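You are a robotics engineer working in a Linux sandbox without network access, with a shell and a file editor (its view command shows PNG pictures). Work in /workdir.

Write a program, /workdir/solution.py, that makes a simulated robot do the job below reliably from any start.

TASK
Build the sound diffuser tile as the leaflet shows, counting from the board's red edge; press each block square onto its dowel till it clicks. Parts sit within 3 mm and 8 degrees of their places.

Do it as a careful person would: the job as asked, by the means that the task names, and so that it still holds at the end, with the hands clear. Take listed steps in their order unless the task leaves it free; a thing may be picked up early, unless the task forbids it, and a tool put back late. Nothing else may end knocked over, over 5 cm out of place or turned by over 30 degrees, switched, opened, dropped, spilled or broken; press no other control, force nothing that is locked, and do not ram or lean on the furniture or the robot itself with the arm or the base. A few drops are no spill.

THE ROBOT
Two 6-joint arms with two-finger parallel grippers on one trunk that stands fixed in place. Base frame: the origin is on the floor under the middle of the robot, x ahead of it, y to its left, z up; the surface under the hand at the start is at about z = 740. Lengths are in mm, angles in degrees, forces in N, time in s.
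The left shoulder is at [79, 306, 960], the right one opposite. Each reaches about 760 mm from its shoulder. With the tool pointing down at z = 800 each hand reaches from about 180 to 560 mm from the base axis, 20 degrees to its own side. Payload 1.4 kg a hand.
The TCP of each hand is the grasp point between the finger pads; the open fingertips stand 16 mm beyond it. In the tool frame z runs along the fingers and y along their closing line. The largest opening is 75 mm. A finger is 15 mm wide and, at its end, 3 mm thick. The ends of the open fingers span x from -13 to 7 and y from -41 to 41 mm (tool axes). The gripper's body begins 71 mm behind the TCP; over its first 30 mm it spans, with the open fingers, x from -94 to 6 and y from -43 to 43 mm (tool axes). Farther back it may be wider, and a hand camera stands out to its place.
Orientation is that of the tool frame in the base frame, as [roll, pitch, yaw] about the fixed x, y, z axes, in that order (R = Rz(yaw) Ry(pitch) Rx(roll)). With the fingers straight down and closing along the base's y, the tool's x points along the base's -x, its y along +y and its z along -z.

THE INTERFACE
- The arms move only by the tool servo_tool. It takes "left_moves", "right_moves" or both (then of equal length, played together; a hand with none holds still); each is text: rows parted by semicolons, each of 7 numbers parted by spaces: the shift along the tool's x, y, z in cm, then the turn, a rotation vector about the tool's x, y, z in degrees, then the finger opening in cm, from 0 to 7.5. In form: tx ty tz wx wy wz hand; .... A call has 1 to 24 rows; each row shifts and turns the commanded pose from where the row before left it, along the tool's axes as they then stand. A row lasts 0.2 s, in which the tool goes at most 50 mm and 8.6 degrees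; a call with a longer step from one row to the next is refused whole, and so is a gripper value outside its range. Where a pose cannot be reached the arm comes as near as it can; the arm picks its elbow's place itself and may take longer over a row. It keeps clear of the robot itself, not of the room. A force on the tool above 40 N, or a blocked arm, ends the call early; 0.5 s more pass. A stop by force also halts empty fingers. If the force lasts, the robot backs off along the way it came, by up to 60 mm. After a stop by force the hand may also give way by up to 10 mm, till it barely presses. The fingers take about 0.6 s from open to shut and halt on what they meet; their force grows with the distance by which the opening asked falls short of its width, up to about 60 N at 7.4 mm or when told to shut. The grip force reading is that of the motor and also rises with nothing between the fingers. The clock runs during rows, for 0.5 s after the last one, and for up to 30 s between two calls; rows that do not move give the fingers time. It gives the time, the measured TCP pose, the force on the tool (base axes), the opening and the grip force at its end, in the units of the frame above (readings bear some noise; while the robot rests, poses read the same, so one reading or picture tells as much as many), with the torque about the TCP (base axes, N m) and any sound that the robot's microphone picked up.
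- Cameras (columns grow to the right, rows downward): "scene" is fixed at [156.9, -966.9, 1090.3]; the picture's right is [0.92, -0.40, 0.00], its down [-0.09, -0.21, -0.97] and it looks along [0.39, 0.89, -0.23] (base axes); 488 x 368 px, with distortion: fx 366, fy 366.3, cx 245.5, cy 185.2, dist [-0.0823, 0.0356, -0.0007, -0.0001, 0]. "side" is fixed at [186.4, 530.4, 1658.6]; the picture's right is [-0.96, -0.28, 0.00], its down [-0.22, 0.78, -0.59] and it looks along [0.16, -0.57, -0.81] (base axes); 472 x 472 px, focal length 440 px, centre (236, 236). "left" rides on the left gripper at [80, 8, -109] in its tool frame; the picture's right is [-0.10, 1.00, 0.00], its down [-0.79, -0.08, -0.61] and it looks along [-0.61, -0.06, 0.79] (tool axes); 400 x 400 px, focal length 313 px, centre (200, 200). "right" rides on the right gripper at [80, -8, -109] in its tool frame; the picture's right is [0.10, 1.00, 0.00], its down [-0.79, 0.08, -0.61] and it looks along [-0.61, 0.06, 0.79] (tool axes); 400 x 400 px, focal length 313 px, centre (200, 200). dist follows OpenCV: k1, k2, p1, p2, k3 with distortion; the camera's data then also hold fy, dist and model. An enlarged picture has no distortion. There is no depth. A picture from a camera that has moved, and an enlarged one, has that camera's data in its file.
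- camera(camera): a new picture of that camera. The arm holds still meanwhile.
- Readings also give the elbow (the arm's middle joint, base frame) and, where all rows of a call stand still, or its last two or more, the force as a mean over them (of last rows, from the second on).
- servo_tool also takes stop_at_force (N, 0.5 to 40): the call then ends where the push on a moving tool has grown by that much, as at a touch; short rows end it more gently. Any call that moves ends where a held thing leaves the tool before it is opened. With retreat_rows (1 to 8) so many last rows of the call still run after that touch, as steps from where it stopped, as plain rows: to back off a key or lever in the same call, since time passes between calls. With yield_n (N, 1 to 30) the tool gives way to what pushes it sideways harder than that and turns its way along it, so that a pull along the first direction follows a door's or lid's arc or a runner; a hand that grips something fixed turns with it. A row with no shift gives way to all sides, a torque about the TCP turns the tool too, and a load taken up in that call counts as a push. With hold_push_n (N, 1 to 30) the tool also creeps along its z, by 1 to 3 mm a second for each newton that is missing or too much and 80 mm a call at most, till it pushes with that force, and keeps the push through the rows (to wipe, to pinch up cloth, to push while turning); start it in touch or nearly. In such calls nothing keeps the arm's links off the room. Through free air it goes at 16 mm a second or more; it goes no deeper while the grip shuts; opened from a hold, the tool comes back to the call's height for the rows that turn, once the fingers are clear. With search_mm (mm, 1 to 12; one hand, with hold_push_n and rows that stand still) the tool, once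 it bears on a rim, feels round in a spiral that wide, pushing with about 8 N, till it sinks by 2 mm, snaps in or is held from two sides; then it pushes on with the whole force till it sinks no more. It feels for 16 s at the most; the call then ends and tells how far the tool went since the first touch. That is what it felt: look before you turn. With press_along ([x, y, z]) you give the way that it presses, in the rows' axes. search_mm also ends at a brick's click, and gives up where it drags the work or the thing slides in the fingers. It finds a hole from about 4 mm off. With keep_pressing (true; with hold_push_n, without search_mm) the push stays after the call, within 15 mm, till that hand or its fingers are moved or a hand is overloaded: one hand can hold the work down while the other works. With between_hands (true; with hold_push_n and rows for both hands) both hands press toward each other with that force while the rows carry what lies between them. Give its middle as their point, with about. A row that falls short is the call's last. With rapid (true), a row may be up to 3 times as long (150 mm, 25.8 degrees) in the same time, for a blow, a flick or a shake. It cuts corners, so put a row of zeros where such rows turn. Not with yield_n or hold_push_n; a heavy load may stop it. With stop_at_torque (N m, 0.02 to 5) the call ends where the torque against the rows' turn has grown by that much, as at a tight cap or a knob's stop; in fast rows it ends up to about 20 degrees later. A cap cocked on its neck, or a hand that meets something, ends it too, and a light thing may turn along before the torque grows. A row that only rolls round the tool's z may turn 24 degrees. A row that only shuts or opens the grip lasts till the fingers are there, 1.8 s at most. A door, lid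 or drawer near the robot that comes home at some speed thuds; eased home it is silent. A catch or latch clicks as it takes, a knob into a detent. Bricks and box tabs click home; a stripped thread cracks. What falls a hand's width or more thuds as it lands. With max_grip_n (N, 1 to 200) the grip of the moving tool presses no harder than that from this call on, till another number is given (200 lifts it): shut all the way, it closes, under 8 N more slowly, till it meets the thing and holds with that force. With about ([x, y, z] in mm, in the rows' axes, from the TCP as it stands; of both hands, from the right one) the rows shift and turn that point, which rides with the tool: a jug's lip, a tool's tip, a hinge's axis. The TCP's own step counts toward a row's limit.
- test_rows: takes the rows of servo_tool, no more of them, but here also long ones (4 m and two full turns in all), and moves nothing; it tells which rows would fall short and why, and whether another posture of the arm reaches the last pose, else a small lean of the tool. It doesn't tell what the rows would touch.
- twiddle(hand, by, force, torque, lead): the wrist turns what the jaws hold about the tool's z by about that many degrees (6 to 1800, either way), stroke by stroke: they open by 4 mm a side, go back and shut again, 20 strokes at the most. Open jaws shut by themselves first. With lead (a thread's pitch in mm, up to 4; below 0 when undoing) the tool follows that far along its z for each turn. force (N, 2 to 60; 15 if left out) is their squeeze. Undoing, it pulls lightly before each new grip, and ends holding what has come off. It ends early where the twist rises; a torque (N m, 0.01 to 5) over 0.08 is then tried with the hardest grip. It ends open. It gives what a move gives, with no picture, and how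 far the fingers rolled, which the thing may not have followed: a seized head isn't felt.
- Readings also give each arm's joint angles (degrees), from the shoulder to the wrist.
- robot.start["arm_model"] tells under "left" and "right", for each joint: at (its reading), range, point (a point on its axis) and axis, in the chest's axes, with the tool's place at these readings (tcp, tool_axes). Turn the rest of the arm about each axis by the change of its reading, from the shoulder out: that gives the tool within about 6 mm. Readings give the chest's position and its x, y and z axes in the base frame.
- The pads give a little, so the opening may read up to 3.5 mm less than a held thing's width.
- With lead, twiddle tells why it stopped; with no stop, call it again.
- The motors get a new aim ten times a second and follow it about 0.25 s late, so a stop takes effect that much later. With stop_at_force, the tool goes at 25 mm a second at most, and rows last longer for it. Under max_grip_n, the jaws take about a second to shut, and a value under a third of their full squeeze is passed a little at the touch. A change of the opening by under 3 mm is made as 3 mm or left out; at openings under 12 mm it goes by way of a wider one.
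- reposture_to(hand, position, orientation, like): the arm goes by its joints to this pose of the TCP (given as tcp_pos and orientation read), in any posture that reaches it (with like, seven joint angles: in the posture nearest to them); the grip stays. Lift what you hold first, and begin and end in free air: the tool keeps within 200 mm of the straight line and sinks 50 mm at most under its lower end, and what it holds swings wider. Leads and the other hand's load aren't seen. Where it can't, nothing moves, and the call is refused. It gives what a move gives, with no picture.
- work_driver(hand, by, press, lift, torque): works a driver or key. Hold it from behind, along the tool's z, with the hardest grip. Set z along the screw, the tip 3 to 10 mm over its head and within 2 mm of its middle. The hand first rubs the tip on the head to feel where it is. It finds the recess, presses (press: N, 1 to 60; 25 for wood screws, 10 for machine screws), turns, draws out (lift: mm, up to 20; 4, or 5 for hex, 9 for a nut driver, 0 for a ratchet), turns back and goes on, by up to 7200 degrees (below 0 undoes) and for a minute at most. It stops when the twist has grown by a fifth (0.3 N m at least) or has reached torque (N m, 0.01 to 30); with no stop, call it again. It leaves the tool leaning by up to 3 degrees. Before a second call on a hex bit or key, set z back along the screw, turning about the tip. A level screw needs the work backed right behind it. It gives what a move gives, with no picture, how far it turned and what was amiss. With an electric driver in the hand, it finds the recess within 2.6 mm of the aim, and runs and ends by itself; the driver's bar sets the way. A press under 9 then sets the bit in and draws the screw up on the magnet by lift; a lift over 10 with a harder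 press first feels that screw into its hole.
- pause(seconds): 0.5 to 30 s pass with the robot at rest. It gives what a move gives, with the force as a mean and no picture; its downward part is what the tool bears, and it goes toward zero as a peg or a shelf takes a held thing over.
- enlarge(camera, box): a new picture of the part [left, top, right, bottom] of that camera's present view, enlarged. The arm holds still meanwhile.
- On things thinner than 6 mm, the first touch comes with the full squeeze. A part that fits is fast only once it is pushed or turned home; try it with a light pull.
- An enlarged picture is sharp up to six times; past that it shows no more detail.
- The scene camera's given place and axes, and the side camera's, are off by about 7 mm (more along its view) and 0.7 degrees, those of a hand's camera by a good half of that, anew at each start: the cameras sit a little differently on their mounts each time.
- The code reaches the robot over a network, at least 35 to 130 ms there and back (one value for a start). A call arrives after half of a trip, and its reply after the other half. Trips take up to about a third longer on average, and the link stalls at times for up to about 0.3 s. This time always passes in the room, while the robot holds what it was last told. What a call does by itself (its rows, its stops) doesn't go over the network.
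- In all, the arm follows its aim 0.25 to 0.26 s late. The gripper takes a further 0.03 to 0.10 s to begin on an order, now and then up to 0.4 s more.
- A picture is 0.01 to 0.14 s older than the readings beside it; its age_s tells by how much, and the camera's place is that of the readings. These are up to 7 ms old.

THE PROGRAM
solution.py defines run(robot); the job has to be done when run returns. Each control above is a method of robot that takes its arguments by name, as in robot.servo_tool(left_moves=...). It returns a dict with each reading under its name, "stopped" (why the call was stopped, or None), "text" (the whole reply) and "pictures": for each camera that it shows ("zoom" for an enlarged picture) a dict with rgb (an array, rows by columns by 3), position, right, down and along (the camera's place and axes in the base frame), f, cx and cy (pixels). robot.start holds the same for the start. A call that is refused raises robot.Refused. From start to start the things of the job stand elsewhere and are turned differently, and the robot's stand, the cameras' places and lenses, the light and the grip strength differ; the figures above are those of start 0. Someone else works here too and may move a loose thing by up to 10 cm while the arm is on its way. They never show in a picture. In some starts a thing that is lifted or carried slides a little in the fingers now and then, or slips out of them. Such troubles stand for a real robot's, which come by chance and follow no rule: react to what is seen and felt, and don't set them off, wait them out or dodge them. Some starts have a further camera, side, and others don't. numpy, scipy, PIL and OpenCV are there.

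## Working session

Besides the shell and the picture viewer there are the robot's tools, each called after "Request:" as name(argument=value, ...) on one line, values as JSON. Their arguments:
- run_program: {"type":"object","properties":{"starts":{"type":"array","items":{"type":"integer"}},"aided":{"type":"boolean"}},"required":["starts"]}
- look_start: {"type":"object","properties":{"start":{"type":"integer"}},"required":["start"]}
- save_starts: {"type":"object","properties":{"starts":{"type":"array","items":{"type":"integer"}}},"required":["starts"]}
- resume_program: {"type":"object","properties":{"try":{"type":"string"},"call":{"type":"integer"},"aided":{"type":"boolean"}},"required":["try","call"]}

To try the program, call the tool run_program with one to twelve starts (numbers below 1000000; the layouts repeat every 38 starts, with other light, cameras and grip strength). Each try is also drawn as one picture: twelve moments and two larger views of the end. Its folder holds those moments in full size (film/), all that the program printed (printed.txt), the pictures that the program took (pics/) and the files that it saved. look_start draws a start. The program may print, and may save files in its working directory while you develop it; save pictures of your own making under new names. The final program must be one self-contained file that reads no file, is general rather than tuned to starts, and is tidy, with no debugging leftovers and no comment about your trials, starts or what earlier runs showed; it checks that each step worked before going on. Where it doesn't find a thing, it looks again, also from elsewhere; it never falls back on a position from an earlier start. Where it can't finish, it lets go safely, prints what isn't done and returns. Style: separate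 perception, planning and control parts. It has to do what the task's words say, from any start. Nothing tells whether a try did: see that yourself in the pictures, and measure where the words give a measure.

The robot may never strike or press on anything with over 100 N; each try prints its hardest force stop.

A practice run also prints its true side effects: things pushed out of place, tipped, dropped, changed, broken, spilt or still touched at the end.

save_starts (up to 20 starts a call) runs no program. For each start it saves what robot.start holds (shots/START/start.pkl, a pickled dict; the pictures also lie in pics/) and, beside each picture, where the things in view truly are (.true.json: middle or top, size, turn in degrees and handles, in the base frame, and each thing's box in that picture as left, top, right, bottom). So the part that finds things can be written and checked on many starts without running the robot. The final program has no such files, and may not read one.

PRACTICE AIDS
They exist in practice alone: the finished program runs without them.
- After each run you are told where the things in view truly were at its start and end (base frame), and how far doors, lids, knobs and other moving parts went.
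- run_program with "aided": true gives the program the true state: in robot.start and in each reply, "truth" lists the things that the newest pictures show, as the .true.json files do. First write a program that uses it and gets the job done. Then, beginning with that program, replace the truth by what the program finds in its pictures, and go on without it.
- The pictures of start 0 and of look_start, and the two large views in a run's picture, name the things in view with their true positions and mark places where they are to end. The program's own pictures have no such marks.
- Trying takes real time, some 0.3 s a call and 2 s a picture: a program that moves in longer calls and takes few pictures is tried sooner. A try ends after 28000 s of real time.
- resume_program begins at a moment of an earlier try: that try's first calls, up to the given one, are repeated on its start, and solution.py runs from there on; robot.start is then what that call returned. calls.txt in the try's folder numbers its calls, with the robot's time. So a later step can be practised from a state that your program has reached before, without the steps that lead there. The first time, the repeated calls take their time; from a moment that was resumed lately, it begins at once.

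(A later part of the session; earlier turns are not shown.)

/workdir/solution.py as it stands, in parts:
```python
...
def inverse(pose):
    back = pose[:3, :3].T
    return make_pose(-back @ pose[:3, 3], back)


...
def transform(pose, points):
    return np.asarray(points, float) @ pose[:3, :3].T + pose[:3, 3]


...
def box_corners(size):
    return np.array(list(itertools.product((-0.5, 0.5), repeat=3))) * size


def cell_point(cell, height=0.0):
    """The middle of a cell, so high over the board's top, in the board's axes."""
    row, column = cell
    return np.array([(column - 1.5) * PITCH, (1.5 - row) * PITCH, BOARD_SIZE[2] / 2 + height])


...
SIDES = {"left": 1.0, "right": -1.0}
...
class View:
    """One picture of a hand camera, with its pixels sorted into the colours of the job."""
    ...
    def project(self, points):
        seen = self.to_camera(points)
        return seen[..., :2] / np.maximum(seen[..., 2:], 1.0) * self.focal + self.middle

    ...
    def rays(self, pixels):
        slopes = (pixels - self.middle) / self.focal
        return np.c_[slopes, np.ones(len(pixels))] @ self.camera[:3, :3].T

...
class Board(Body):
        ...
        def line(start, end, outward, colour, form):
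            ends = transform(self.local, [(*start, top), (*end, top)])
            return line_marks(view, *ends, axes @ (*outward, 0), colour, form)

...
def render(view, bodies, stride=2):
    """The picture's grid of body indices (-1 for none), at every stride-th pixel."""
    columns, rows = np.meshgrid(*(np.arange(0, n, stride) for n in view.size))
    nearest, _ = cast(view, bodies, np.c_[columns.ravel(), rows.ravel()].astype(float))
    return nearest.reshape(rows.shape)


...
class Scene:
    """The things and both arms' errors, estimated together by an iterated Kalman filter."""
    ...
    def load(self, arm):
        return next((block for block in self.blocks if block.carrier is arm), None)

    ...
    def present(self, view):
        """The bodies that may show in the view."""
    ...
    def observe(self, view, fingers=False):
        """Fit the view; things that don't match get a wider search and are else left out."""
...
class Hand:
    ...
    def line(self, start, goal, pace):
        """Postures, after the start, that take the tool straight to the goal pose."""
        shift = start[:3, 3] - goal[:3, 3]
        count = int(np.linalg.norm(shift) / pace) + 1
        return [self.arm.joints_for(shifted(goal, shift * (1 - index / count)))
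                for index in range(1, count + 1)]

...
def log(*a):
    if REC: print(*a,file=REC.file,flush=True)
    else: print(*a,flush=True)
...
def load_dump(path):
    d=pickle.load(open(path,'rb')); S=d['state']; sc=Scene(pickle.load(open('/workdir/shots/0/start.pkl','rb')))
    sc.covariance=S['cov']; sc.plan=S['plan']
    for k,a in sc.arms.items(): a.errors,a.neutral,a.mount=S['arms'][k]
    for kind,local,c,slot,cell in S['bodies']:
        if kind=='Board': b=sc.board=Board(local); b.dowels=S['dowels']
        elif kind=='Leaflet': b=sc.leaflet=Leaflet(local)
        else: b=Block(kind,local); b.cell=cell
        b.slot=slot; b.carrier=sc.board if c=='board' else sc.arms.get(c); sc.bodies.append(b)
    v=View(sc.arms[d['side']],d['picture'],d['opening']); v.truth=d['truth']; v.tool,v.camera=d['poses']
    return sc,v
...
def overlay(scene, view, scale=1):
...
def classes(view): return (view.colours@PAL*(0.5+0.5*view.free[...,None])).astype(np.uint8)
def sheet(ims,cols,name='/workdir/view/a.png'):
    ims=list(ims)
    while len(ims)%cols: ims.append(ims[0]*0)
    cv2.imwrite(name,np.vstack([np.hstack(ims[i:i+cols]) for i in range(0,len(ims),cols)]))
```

Request:
run_program(starts=[2,4,6,9], aided=true)

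```text
start 2: the program ran to its end; ended at 154 s after 89 calls; force stops 0; side effects: df beige is still touched; picture: runs/010_start2/film.png
truly, at the start (base frame, mm): dowel board middle [415.0, -40.0, 756.0], turned -90.0 degrees; purple block middle [317.0, 214.0, 780.0], turned -138.0 degrees; beige block middle [337.0, 116.0, 755.0], turned 113.0 degrees; grey block middle [349.0, -205.0, 792.0], turned 112.0 degrees; orange block middle [265.0, -235.0, 767.0], turned 134.0 degrees; beige block middle [325.0, -322.0, 755.0], turned 134.0 degrees; grey block middle [384.0, 232.0, 792.0], turned -92.0 degrees; orange block middle [446.0, 123.0, 767.0], turned -41.0 degrees; purple block middle [244.0, -341.0, 780.0], turned 28.0 degrees; orange block middle [476.0, 235.0, 767.0], turned -4.0 degrees; purple block middle [244.0, -47.0, 780.0], turned 39.0 degrees; beige block middle [483.0, -216.0, 755.0], turned -31.0 degrees; grey block middle [393.0, -270.0, 792.0], turned 109.0 degrees; orange block middle [269.0, 64.0, 767.0], turned -45.0 degrees; beige block middle [265.0, 287.0, 755.0], turned -134.0 degrees; grey block middle [548.0, 212.0, 792.0], turned 139.0 degrees
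truly, at the end (base frame, mm): dowel board middle [415.0, -40.0, 756.0], turned -90.0 degrees; purple block middle [317.0, 214.0, 780.0], turned -138.0 degrees; beige block middle [463.0, 35.0, 888.0], turned 90.0 degrees; grey block middle [349.0, -205.0, 792.0], turned 112.0 degrees; orange block middle [265.0, -235.0, 767.0], turned 134.0 degrees; beige block middle [325.0, -322.0, 755.0], turned 134.0 degrees; grey block middle [384.0, 232.0, 792.0], turned -92.0 degrees; orange block middle [446.0, 123.0, 767.0], turned -41.0 degrees; purple block middle [244.0, -341.0, 780.0], turned 28.0 degrees; orange block middle [476.0, 235.0, 767.0], turned -4.0 degrees; purple block middle [244.0, -47.0, 780.0], turned 39.0 degrees; beige block middle [483.0, -216.0, 755.0], turned -31.0 degrees; grey block middle [393.0, -270.0, 792.0], turned 109.0 degrees; orange block middle [269.0, 64.0, 767.0], turned -45.0 degrees; beige block middle [265.0, 287.0, 755.0], turned -134.0 degrees; grey block middle [548.0, 212.0, 792.0], turned 139.0 degrees
Trying again: a purple block isn't where it was.
Not finished: a block is still held.

start 4: the program ran to its end; ended at 338 s after 183 calls; force stops 0; side effects: df beige is still touched; picture: runs/010_start4/film.png
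truly, at the start (base frame, mm): dowel board middle [465.0, -140.0, 756.0], turned -90.0 degrees; purple block middle [509.0, 92.0, 780.0], turned -91.0 degrees; beige block middle [416.0, 5.0, 755.0], turned -71.0 degrees; grey block middle [472.0, -329.0, 792.0], turned 44.0 degrees; orange block middle [328.0, -469.0, 767.0], turned 138.0 degrees; beige block middle [616.0, -431.0, 755.0], turned 91.0 degrees; grey block middle [520.0, 29.0, 792.0], turned -111.0 degrees; orange block middle [462.0, 162.0, 767.0], turned -119.0 degrees; purple block middle [324.0, -245.0, 780.0], turned -176.0 degrees; orange block middle [316.0, -127.0, 767.0], turned 126.0 degrees; purple block middle [417.0, 92.0, 780.0], turned 120.0 degrees; beige block middle [362.0, -342.0, 755.0], turned 164.0 degrees; grey block middle [431.0, -407.0, 792.0], turned -160.0 degrees; orange block middle [547.0, -361.0, 767.0], turned 26.0 degrees; beige block middle [650.0, 154.0, 755.0], turned 66.0 degrees; grey block middle [322.0, 33.0, 792.0], turned -29.0 degrees
truly, at the end (base frame, mm): dowel board middle [465.0, -140.0, 756.0], turned -90.0 degrees; purple block middle [509.0, 92.0, 780.0], turned -91.0 degrees; beige block middle [416.0, 5.0, 755.0], turned -71.0 degrees; grey block middle [472.0, -329.0, 792.0], turned 44.0 degrees; orange block middle [328.0, -469.0, 767.0], turned 138.0 degrees; beige block middle [485.0, -80.0, 775.0], turned 180.0 degrees; grey block middle [520.0, 29.0, 792.0], turned -111.0 degrees; orange block middle [462.0, 162.0, 767.0], turned -119.0 degrees; purple block middle [324.0, -245.0, 780.0], turned -176.0 degrees; orange block middle [316.0, -127.0, 767.0], turned 126.0 degrees; purple block middle [417.0, 92.0, 780.0], turned 120.0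 degrees; beige block middle [525.0, -120.0, 775.0], turned 180.0 degrees; grey block middle [431.0, -407.0, 792.0], turned -160.0 degrees; orange block middle [547.0, -361.0, 767.0], turned 26.0 degrees; beige block middle [405.0, -160.0, 775.0], turned 0.0 degrees; grey block middle [322.0, 33.0, 792.0], turned -29.0 degrees
Trying again: a grey block isn't where it was.
Trying again: a grey block isn't where it was.
Trying again: a purple block isn't where it was.
Trying again: a purple block isn't where it was.
Trying again: a grey block isn't where it was.
Trying again: a grey block isn't where it was.
Trying again: a purple block isn't where it was.
Trying again: the left arm was stopped: stopped in row 16 (left hand): the arm was blocked; the commanded pose is now the measured one.
Not finished: a block is still held.

start 6: the program crashed; ended at 2 s after 3 calls; force stops 0; side effects: none; picture: runs/010_start6/film.png
truly, at the start (base frame, mm): dowel board middle [415.0, -40.0, 756.0], turned -90.0 degrees; purple block middle [434.0, 207.0, 780.0], turned 28.0 degrees; beige block middle [295.0, 272.0, 755.0], turned -150.0 degrees; grey block middle [301.0, -203.0, 792.0], turned -85.0 degrees; orange block middle [291.0, -261.0, 767.0], turned -176.0 degrees; beige block middle [425.0, -222.0, 755.0], turned -170.0 degrees; grey block middle [327.0, 181.0, 792.0], turned -172.0 degrees; orange block middle [280.0, 102.0, 767.0], turned 160.0 degrees; purple block middle [438.0, -293.0, 780.0], turned -178.0 degrees; orange block middle [354.0, 106.0, 767.0], turned 80.0 degrees; purple block middle [454.0, 112.0, 780.0], turned -62.0 degrees; beige block middle [494.0, -224.0, 755.0], turned -153.0 degrees; grey block middle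 [274.0, -371.0, 792.0], turned -85.0 degrees; orange block middle [353.0, -281.0, 767.0], turned 16.0 degrees; beige block middle [257.0, -50.0, 755.0], turned 1.0 degrees; grey block middle [517.0, 235.0, 792.0], turned 116.0 degrees
truly, at the end (base frame, mm): dowel board middle [415.0, -40.0, 756.0], turned -90.0 degrees; purple block middle [434.0, 207.0, 780.0], turned 28.0 degrees; beige block middle [295.0, 272.0, 755.0], turned -150.0 degrees; grey block middle [301.0, -203.0, 792.0], turned -85.0 degrees; orange block middle [291.0, -261.0, 767.0], turned -176.0 degrees; beige block middle [425.0, -222.0, 755.0], turned -170.0 degrees; grey block middle [327.0, 181.0, 792.0], turned -172.0 degrees; orange block middle [280.0, 102.0, 767.0], turned 160.0 degrees; purple block middle [438.0, -293.0, 780.0], turned -178.0 degrees; orange block middle [354.0, 106.0, 767.0], turned 80.0 degrees; purple block middle [454.0, 112.0, 780.0], turned -62.0 degrees; beige block middle [494.0, -224.0, 755.0], turned -153.0 degrees; grey block middle [274.0, -371.0, 792.0], turned -85.0 degrees; orange block middle [353.0, -281.0, 767.0], turned 16.0 degrees; beige block middle [257.0, -50.0, 755.0], turned 1.0 degrees; grey block middle [517.0, 235.0, 792.0], turned 116.0 degrees
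Traceback (most recent call last):
  File "solution.py", line 1889, in run
    builder.build()
    ~~~~~~~~~~~~~^^
  File "solution.py", line 1729, in build
    self.surveyor.survey()
    ~~~~~~~~~~~~~~~~~~~~^^
  File "solution.py", line 1612, in survey
    views += self.calibrate(arm)
             ~~~~~~~~~~~~~~^^^^^
  File "solution.py", line 1645, in calibrate
    views = [self.locate_board(arm)]
             ~~~~~~~~~~~~~~~~~^^^^^
  File "solution.py", line 1626, in locate_board
    view = self.rig.look(arm, np.r_[middle, TABLE_Z], 440, 15 * arm.sign, 5, FULL_OPENING)
  File "solution.py", line 1591, in look
    self.go(arm, joints, opening)
    ~~~~~~~^^^^^^^^^^^^^^^^^^^^^^
  File "solution.py", line 1568, in go
    self.park(other)
    ~~~~~~~~~^^^^^^^
  File "solution.py", line 1563, in park
    self.move(arm, self.rest_posture(arm))
    ~~~~~~~~~^^^^^^^^^^^^^^^^^^^^^^^^^^^^^
  File "solution.py", line 1559, in move
    hand.travel(way, opening)
    ~~~~~~~~~~~^^^^^^^^^^^^^^
  File "solution.py", line 1505, in travel
    self.play(postures[2:-1] + easing + [way[-1]] * 2, opening)
    ~~~~~~~~~^^^^^^^^^^^^^^^^^^^^^^^^^^^^^^^^^^^^^^^^^^^^^^^^^^
  File "solution.py", line 1483, in play
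    self.reply = self.robot.servo_tool(**{self.side + "_moves": text}, **options)
                 ~~~~~~~~~~~~~~~~~~~~~^^^^^^^^^^^^^^^^^^^^^^^^^^^^^^^^^^^^^^^^^^^
  File "solution.py", line 1916, in call
    try: r=getattr(s.robot,name)(**kw)
           ~~~~~~~~~~~~~~~~~~~~~^^^^^^
Refused: 7.51 is not a number from 0 to 7.5

start 9: the program ran to its end; ended at 24 s after 15 calls; force stops 0; side effects: none; picture: runs/010_start9/film.png
truly, at the start (base frame, mm): dowel board middle [510.0, -122.0, 756.0], turned -88.0 degrees; purple block middle [525.0, 128.0, 780.0], turned -110.0 degrees; beige block middle [352.0, 48.0, 755.0], turned 105.0 degrees; grey block middle [509.0, -403.0, 792.0], turned -162.0 degrees; orange block middle [393.0, -407.0, 767.0], turned -125.0 degrees; beige block middle [501.0, -324.0, 755.0], turned -161.0 degrees; grey block middle [410.0, 106.0, 792.0], turned 2.0 degrees; orange block middle [428.0, 166.0, 767.0], turned -13.0 degrees; purple block middle [433.0, -283.0, 780.0], turned -52.0 degrees; orange block middle [364.0, -80.0, 767.0], turned 155.0 degrees; purple block middle [578.0, 58.0, 780.0], turned 87.0 degrees; beige block middle [363.0, -252.0, 755.0], turned 63.0 degrees; grey block middle [581.0, -415.0, 792.0], turned 26.0 degrees; orange block middle [576.0, -338.0, 767.0], turned -44.0 degrees; beige block middle [501.0, 48.0, 755.0], turned 121.0 degrees; grey block middle [622.0, 138.0, 792.0], turned -150.0 degrees
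truly, at the end (base frame, mm): dowel board middle [510.0, -122.0, 756.0], turned -88.0 degrees; purple block middle [525.0, 128.0, 780.0], turned -110.0 degrees; beige block middle [352.0, 48.0, 755.0], turned 105.0 degrees; grey block middle [509.0, -403.0, 792.0], turned -162.0 degrees; orange block middle [393.0, -407.0, 767.0], turned -125.0 degrees; beige block middle [501.0, -324.0, 755.0], turned -161.0 degrees; grey block middle [410.0, 106.0, 792.0], turned 2.0 degrees; orange block middle [428.0, 166.0, 767.0], turned -13.0 degrees; purple block middle [433.0, -283.0, 780.0], turned -52.0 degrees; orange block middle [364.0, -80.0, 767.0], turned 155.0 degrees; purple block middle [578.0, 58.0, 780.0], turned 87.0 degrees; beige block middle [363.0, -252.0, 755.0], turned 63.0 degrees; grey block middle [581.0, -415.0, 792.0], turned 26.0 degrees; orange block middle [576.0, -338.0, 767.0], turned -44.0 degrees; beige block middle [501.0, 48.0, 755.0], turned 121.0 degrees; grey block middle [622.0, 138.0, 792.0], turned -150.0 degrees
Not finished: the board wasn't found.
```

```bash
cd /workdir; for s in 2 4 9; do echo == $s; cat runs/010_start$s/log.txt | awk '/^guess/{printf "%s%s ",substr($2,1,1),$NF; next} {print}' | sed -E 's/Sighting\(area=//; s/(0\.[0-9][0-9])[0-9]+/\1/g; s/colour=|marks=|edges=//g' | cut -c1-220; done
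cat > dev/show.py <<'E'
import sys,glob; sys.path.insert(0,'/workdir')
from solution import *
run=glob.glob(f'/workdir/runs/{sys.argv[1]}')[0]; ims=[]; cl='c' in sys.argv; big=2 if 'big' in sys.argv else 1
for k in sys.argv[2:]:
    if not k.isdigit(): continue
    f=glob.glob(run+'/dump/%03d_*'%int(k))[0]; sc,v=load_dump(f)
    if 'raw' not in sys.argv: S=sc.observe(v)
    im=overlay(sc,v,big); cv2.putText(im,k,(5,390*big),0,.7,(0,255,255),2); ims.append(im)
    if cl: ims.append(cv2.resize(classes(v),None,fx=big,fy=big))
sheet(ims,min(len(ims),4//big))
E
python3 dev/show.py 010_start9 1 2 3 4 c raw
```

```text
== 2
board left False 23058, 0.84, 415, 0.97)
board left False 36225, 0.86, 457, 0.95)
board left False 49392, 0.82, 475, 0.93)
board left False 45504, 0.82, 478, 0.93)
board left False 41949, 0.90, 483, 0.83)
board right False 26829, 0.89, 427, 0.88)
board right False 37575, 0.89, 446, 0.90)
board right False 52974, 0.79, 493, 0.89)
board right False 47871, 0.87, 491, 0.89)
board right False 44145, 0.92, 485, 0.81)
plan pbgobgopo-pbgobg [632.9 -63.7 872.5]
g0.75 g0.81 g0.83 g0.28 g0.17 g0.19 g0.16 g0.25 p0.65 p0.55 p0.49 o0.64 o0.73 o0.54 o0.64 b0.91 b0.89 b0.87 b0.88 g0.4 g0.25 g0.08 g0.14 g0.08 p0.61 o0.49 g0.31 g0.76 o0.53 o0.47 o0.52 TRANSFER 133.9 beige block [337.1 1
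   settle 0 [0.2 0.2 1.5]
   see 22 call 89 weak Board  [415.8 -42.  750. ] 39636 0.66 343 0.91 ([415.0, -40.0, 756.0], 0)
   see 22 call 89 BAD purple None [244.9 -50.3 780. ] 162 0.54 1 1.00 ([244.0, -47.0, 780.0], 0)
   see 22 call 89 ok beige held [463.2  32.8 887.8] 8199 1.00 44 0.98 ([463.0, 35.0, 888.0], 0)
== 4
board left False 14229, 0.68, 366, 0.83)
board left False 31545, 0.93, 451, 0.83)
board left False 38223, 0.94, 477, 0.81)
board left False 40482, 0.85, 457, 0.83)
board left False 39447, 0.94, 476, 0.83)
board right False 27270, 0.83, 438, 0.92)
board right False 35640, 0.94, 449, 0.95)
board right False 50193, 0.88, 481, 0.95)
board right False 46080, 0.86, 469, 0.94)
board right False 43020, 0.95, 450, 0.86)
plan pbgobgopo-pbgobg [ 672.2 -105.1  872.2]
g0.79 g0.2 g0.69 g0.09 g0.0 g0.03 g0.2 g0.02 p0.79 p0.75 p0.69 o0.88 o0.73 o0.69 o0.67 b0.9 b0.82 b0.88 b0.9 g0.83 g0.82 TRANSFER 99.3 beige block [ 362.4 -344.4] right [73.6 15. ] (0, 1) [89.4 15. ]
   see 21 call 65 weak Board  [ 467.4 -143.5  750. ] 11826 0.62 254 0.66 ([465.0, -140.0, 756.0], 0)
   settle 0 [-0.8  0.9 -0.5]
   see 22 call 71 ok beige held [ 518.8 -151.9  847. ] 8316 1.00 42 1.00 ([516.0, -149.0, 848.0], 0)
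   settle 1 [-0.9  0.  -0.6]
   lowered [-0.8 -0.5 -0.5]
   pressed 26.0 True [-1.3, -0.2, 24.0] [-4.2 -1.2 -8.3] [-1.   0.4  0.2]
TRANSFER 126.3 beige block [419.9   2.4] right [18.1 15. ] (1, 0) [89.4 15. ]
   see 23 call 81 BAD grey None [325.8  30.9 792.5] 12987 0.55 44 0.98 ([322.0, 33.0, 792.0], 0)
   see 23 call 81 weak purple None [514.1  88.  780. ] 5733 0.69 57 0.79 ([509.0, 92.0, 780.0], 0)
g0.77 TRANSFER 143.2 beige block [ 615.4 -436.7] right [ 0.5 22. ] (1, 0) [89.4 22. ]
   settle 1 [-0.2 -0.4 -0.2]
   see 27 call 97 ok beige held [ 480.9 -123.6  839.1] 8262 0.99 43 1.00 ([478.0, -121.0, 840.0], 1)
   settle 5 [-0.8  0.5 -0.5]
   lowered [-0.9 -0.9 -0.5]
   pressed 26.0 True [2.0, 0.8, 24.8] [-5.3 -1.8 -7.8] [-1.   0.7  0.3]
TRANSFER 185.9 beige block [419.9   2.5] right [18.1 15. ] (2, 3) [-90.6  15. ]
   see 28 call 111 weak purple None [513.9  88.1 780. ] 5733 0.69 56 0.77 ([509.0, 92.0, 780.0], 0)
   see 28 call 111 BAD grey None [325.4  31.7 792.5] 13122 0.50 44 1.00 ([322.0, 33.0, 792.0], 0)
g0.76 TRANSFER 202.9 beige block [655.7 149.8] left [-24.1  50. ] [649. 148.] [-60.  50.]
   settle 1 [-0.   0.1  0.3]
   see 32 call 126 weak Leaflet  [ 670.5 -104.   872.3] 11205 1.00 17 0.53 None
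   see 32 call 126 ok beige held [591.5 232.9 823.9] 6111 0.76 21 0.90 ([585.0, 237.0, 823.0], 1)
TRANSFER 230.4 beige block [649.4 148. ] left [-60.  45.] (2, 3) [-90.6  45. ]
   see 33 call 132 BAD purple None [513.8  88.2 780. ] 2115 0.80 21 0.24 ([509.0, 92.0, 780.0], 0)
p0.66 TRANSFER 239.4 beige block [650.1 147.7] left [-60.  40.] (3, 2) [-90.6  40. ]
   see 36 call 139 BAD purple None [513.6  87.9 780. ] 1557 0.59 19 0.21 ([509.0, 92.0, 780.0], 0)
p0.67 TRANSFER 251.1 beige block [419.7   2.5] right [18. 15.] (3, 2) [89.4 15. ]
   see 39 call 147 BAD grey None [325.7  31.1 792.5] 11277 0.43 37 1.00 ([322.0, 33.0, 792.0], 0)
g0.78 TRANSFER 275.4 beige block [419.6   2.6] right [17.9 15. ] (2, 3) [-90.5  15. ]
   see 42 call 156 BAD grey None [325.7  31.1 792.5] 11682 0.46 40 1.00 ([322.0, 33.0, 792.0], 0)
g0.76 TRANSFER 299.0 beige block [650.  147.9] left [-60.2  45. ] (2, 3) [-90.5  45. ]
   see 45 call 164 BAD purple None [513.9  87.9 780. ] 2736 0.85 22 0.32 ([509.0, 92.0, 780.0], 0)
p0.69 TRANSFER 311.0 beige block [650.1 147.9] left [-60.3  40. ] (3, 2) [-90.5  40. ]
   settle 0 [0.2 1.1 0.9]
   see 49 call 177 ok beige held [396.2 -98.  827. ] 6795 1.00 41 0.95 ([394.0, -93.0, 828.0], 0)
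   settle 2 [-0.9 -0.8 -0.5]
   lowered [ 0.5 -0.1  0.6]
!! 183 338.4 stopped in row 16 (left hand): the arm was blocked; the commanded pose is now the measured one ['stops so far: 1', 'stopped in row 16 (left hand): the arm was blocked; the commanded pose is now the measured 
== 9Traceback (most recent call last):
  File "/workdir/dev/show.py", line 6, in <module>
    f=glob.glob(run+'/dump/%03d_*'%int(k))[0]; sc,v=load_dump(f)
      ~~~~~~~~~~~~~~~~~~~~~~~~~~~~~~~~~~~~^^^
IndexError: list index out of range
```

View /workdir/view/a.png

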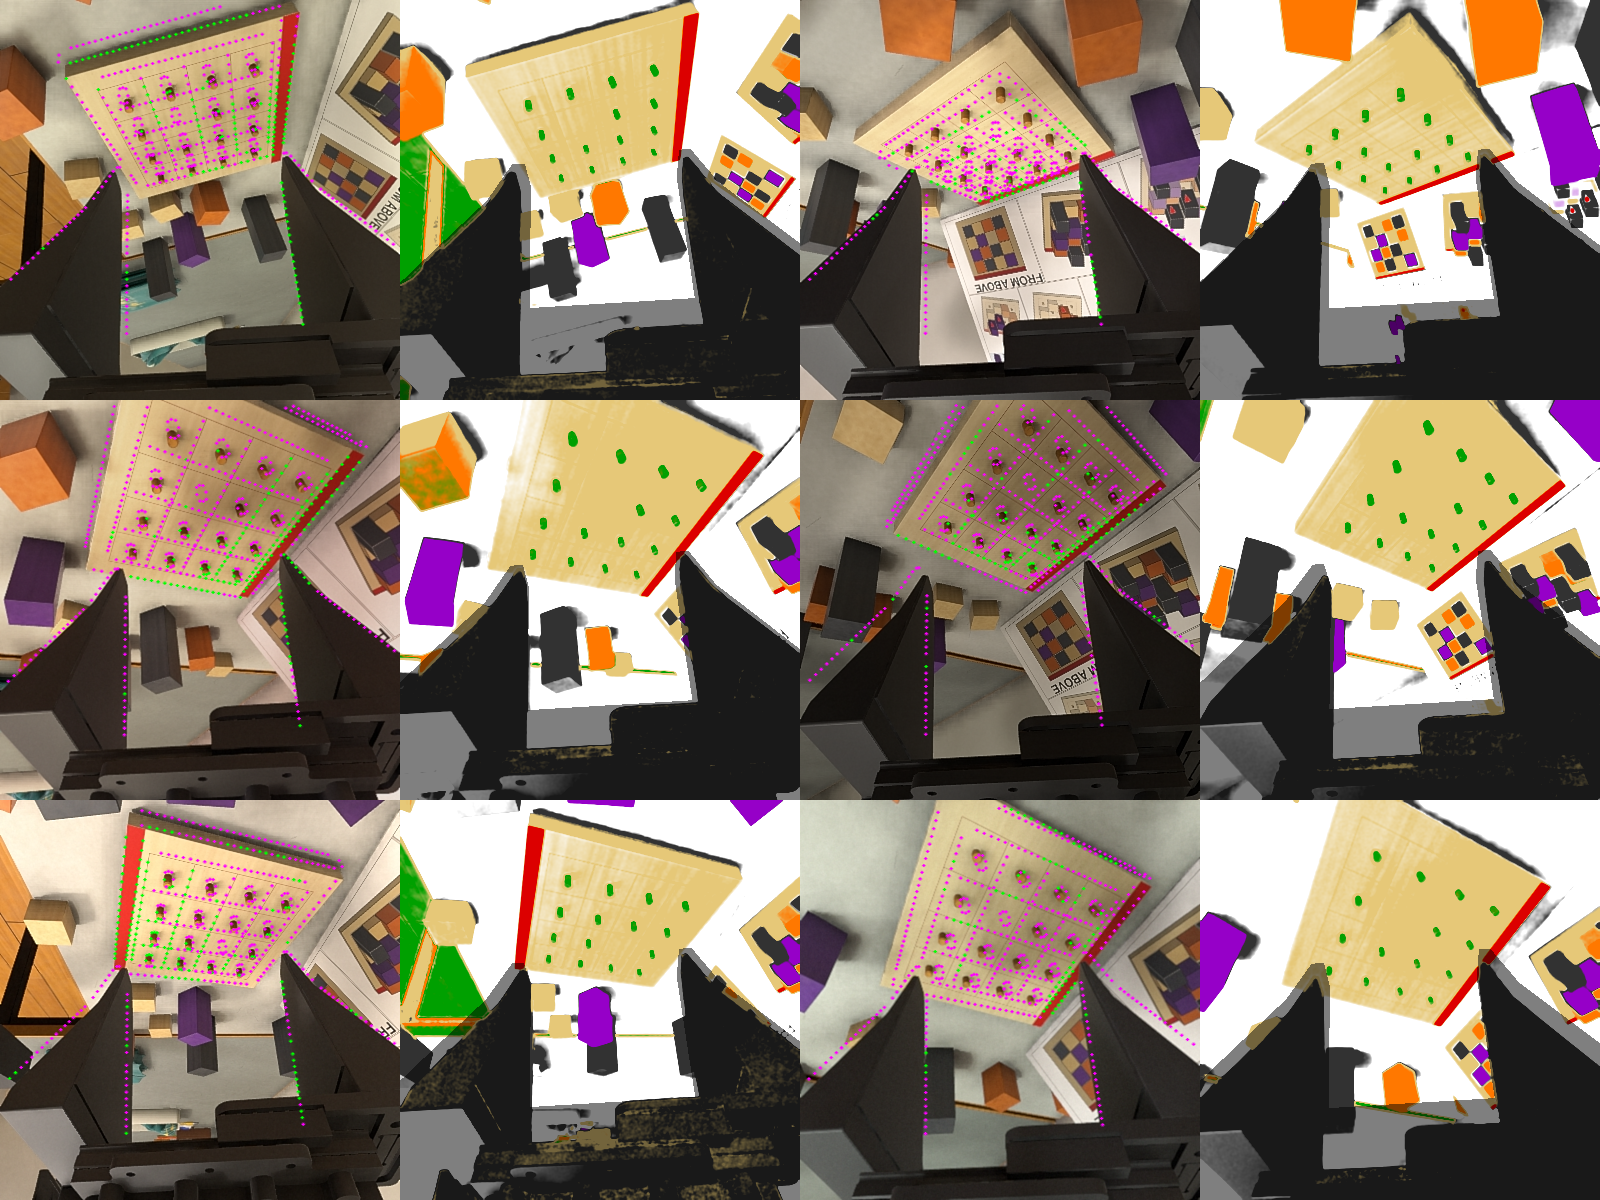

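```bash
cd /workdir; rm view/a.png; ls runs/010_start9/pics | head -20; cat > /tmp/x.py <<'E'
import sys,glob,json; sys.path.insert(0,'/workdir')
from solution import *
ims=[]
sc=Scene(pickle.load(open('shots/9/start.pkl','rb')))
for f in sorted(glob.glob('runs/010_start9/pics/*left.png'))[1:3]:
    p=json.load(open(f[:-4]+'.json')); p['rgb']=cv2.imread(f)[...,::-1]
    v=View(sc.arms['left'],p,75); ims+=[v.rgb[...,::-1].astype(np.uint8),classes(v)]; print(v.arm.neutral*100)
for k in (23,33,21,36):
    sc,v=load_dump(glob.glob('runs/010_start4/dump/%03d*'%k)[0]); sc.observe(v); ims+=[overlay(sc,v),classes(v)]
sheet(ims,4)
E
python3 /tmp/x.py
```

```text
000_left.json
000_left.png
000_right.json
000_right.png
000_scene.json
000_scene.png
000_side.json
000_side.png
006_left.json
006_left.png
008_left.json
008_left.png
011_left.json
011_left.png
013_left.json
013_left.png
016_left.json
016_left.png
018_left.json
018_left.png
[14.8 16.6]
[13.6 16.6]
```

View /workdir/view/a.png

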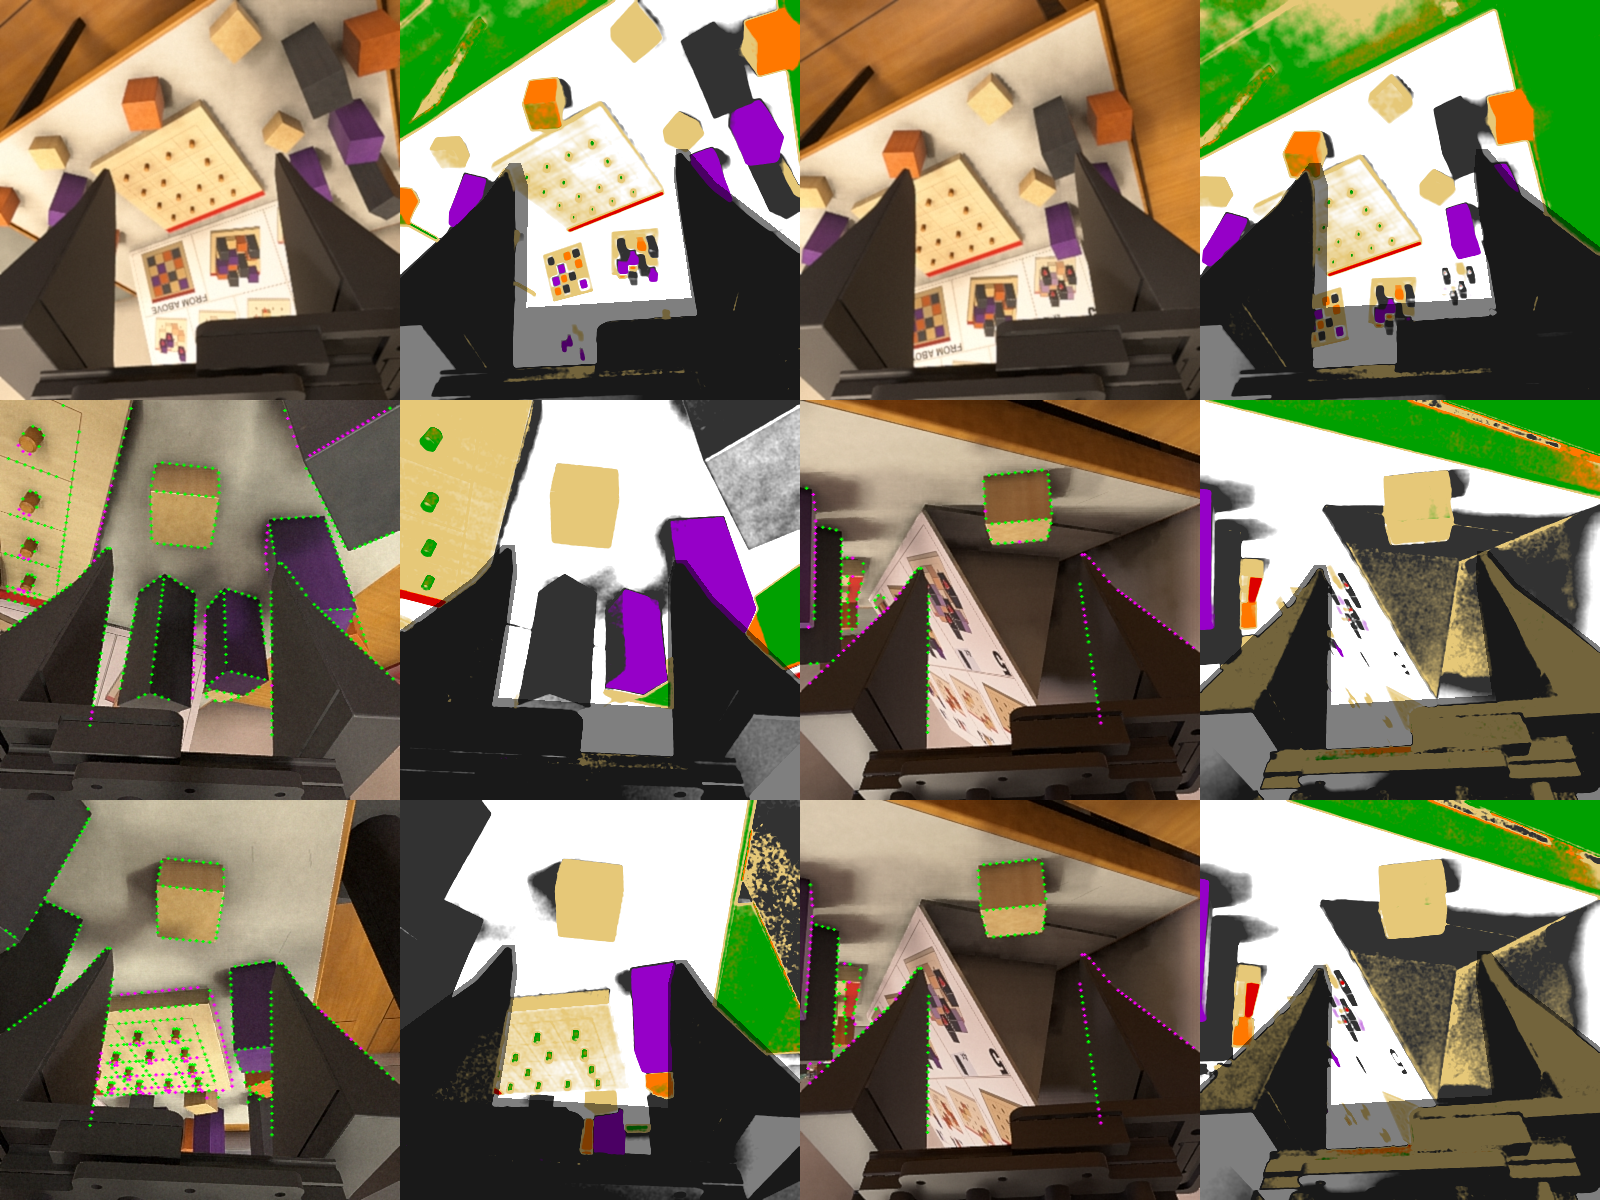

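```bash
cd /workdir; rm view/a.png; cat runs/010_start4/pics/$(ls runs/010_start4/pics | grep left.json | tail -1); cat > dev/lab.py <<'E'
import sys,glob; sys.path.insert(0,'/workdir')
from solution import *
def labelled(sc,v,n=150,rng=np.random.default_rng(0)):
    """-> dict class -> pixel indices"""
    bodies=sc.present(v); L=render(v,bodies,1); out={}
    yy,xx=np.mgrid[:400,:400]; rays=v.rays(np.c_[xx.ravel(),yy.ravel()].astype(float)); eye=v.camera[:3,3]
    def plane(z): 
        t=(z-eye[2])/np.minimum(rays[:,2],-1e-3); return (eye+rays*t[:,None])
    B=transform(inverse(sc.board.local),plane(760)).reshape(400,400,3); Tb=(plane(740)-sc.board.local[:3,3]).reshape(400,400,3)
    M={}
    for i,b in enumerate(bodies):
        if isinstance(b,Block): M[b.kind]=M.get(b.kind,False)|(L==i)
        elif b is sc.board:
            dw=np.zeros((400,400),np.uint8); dc=np.zeros((400,400),np.uint8)
            for c in b.dowels:
                p=v.project(transform(b.local,cell_point(c,6)+box_corners((10,10,14)))); cv2.fillConvexPoly(dw,cv2.convexHull(np.rint(p).astype(np.int32)),1)
                p=v.project(transform(b.local,cell_point(c,6)+box_corners((5.5,5.5,11)))); cv2.fillConvexPoly(dc,cv2.convexHull(np.rint(p).astype(np.int32)),1)
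            red=(abs(B[...,0])<100)&(B[...,1]>86.6)&(B[...,1]<100)
            M['board']=(L==i)&~red&(dw==0); M['red']=(L==i)&red&(dw==0); M['dowel']=(L==i)&(dc>0)
    M['table']=(L<0)&(Tb[...,0]>-160)&(Tb[...,0]<115)&(abs(Tb[...,1])<290)&(Tb[...,0]+sc.board.local[0,3]>230)
    for k,m in M.items():
        m=cv2.erode((m&v.free).astype(np.uint8),np.ones((5,5) if k in('red','dowel') else (7,7),np.uint8))
        idx=np.flatnonzero(m)
        if len(idx)>10: out[k]=rng.choice(idx,min(n,len(idx)//10+1))
    return out
CL=dict(beige=(0,200,200),board=(120,160,200),orange=(0,120,255),purple=(200,0,150),grey=(50,50,50),red=(0,0,220),dowel=(0,160,0),table=(255,150,0))
def scatter(sets,xr,yr,title='',size=400):
    im=np.full((size,size,3),255,np.uint8)
    X=lambda x:((x-xr[0])/(xr[1]-xr[0])*size); Y=lambda y:((yr[1]-y)/(yr[1]-yr[0])*size)
    for g in np.arange(np.ceil(xr[0]/xr[2])*xr[2],xr[1],xr[2]): cv2.line(im,(int(X(g)),0),(int(X(g)),size),(220,220,220)); cv2.putText(im,'%g'%round(g,2),(int(X(g)),size-4),0,.35,(0,0,0))
    for g in np.arange(np.ceil(yr[0]/yr[2])*yr[2],yr[1],yr[2]): cv2.line(im,(0,int(Y(g))),(size,int(Y(g))),(220,220,220)); cv2.putText(im,'%g'%round(g,2),(2,int(Y(g))),0,.35,(0,0,0))
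    P=np.concatenate([np.c_[X(x),Y(y),np.tile(CL[k],(len(x),1))] for k,x,y in sets]).astype(int); np.random.shuffle(P)
    P=P[np.all((P[:,:2]>=0)&(P[:,:2]<size),1)]; im[P[:,1],P[:,0]]=P[:,2:]
    cv2.putText(im,title,(40,14),0,.5,(0,0,0)); return im
E
cat > /tmp/x.py <<'E'
import sys; sys.path.insert(0,'/workdir/dev')
from lab import *
ims=[]
for run in ('010_start2','010_start4'):
  for side in SIDES:
    S=[]
    for f in sorted(glob.glob(f'runs/{run}/dump/*')):
        sc,v=load_dump(f)
        if v.arm.side!=side: continue
        sm=cv2.GaussianBlur(v.rgb,(0,0),.8).reshape(-1,3)
        for k,i in labelled(sc,v,400).items(): p=sm[i]; S.append((k,p[:,0],np.log(p[:,0]+6)-np.log(p[:,2]+6)))
    ims.append(scatter(S,(0,256,50),(-.5,1.8,.25),run+side))
sheet(ims,4)
im=cv2.imread('runs/010_start9/pics/006_left.png')[...,::-1]
for n,(x,y) in dict(board=(200,125),board2=(135,160),board3=(185,215),table=(250,100),table2=(100,130),table3=(135,215),leaf=(230,300)).items(): print(n,im[y-2:y+3,x-2:x+3].mean((0,1)))
E
python3 /tmp/x.py
```

```text
{"position": [406.5, 40.8, 871.7], "right": [0.9948, -0.0881, 0.0528], "down": [-0.072, -0.2304, 0.9705], "along": [-0.0733, -0.9691, -0.2355], "f": 312.6, "cx": 200.0, "cy": 200.0, "age_s": 0.023}board [254.2 228.9 167.2]
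board2 [253.5 217.7 154.1]
board3 [251.8 210.7 146.3]
table [226.5 203.3 170.2]
table2 [252.2 232.4 199.8]
table3 [248.  224.4 189. ]
leaf [254.9 251.1 235.1]
```

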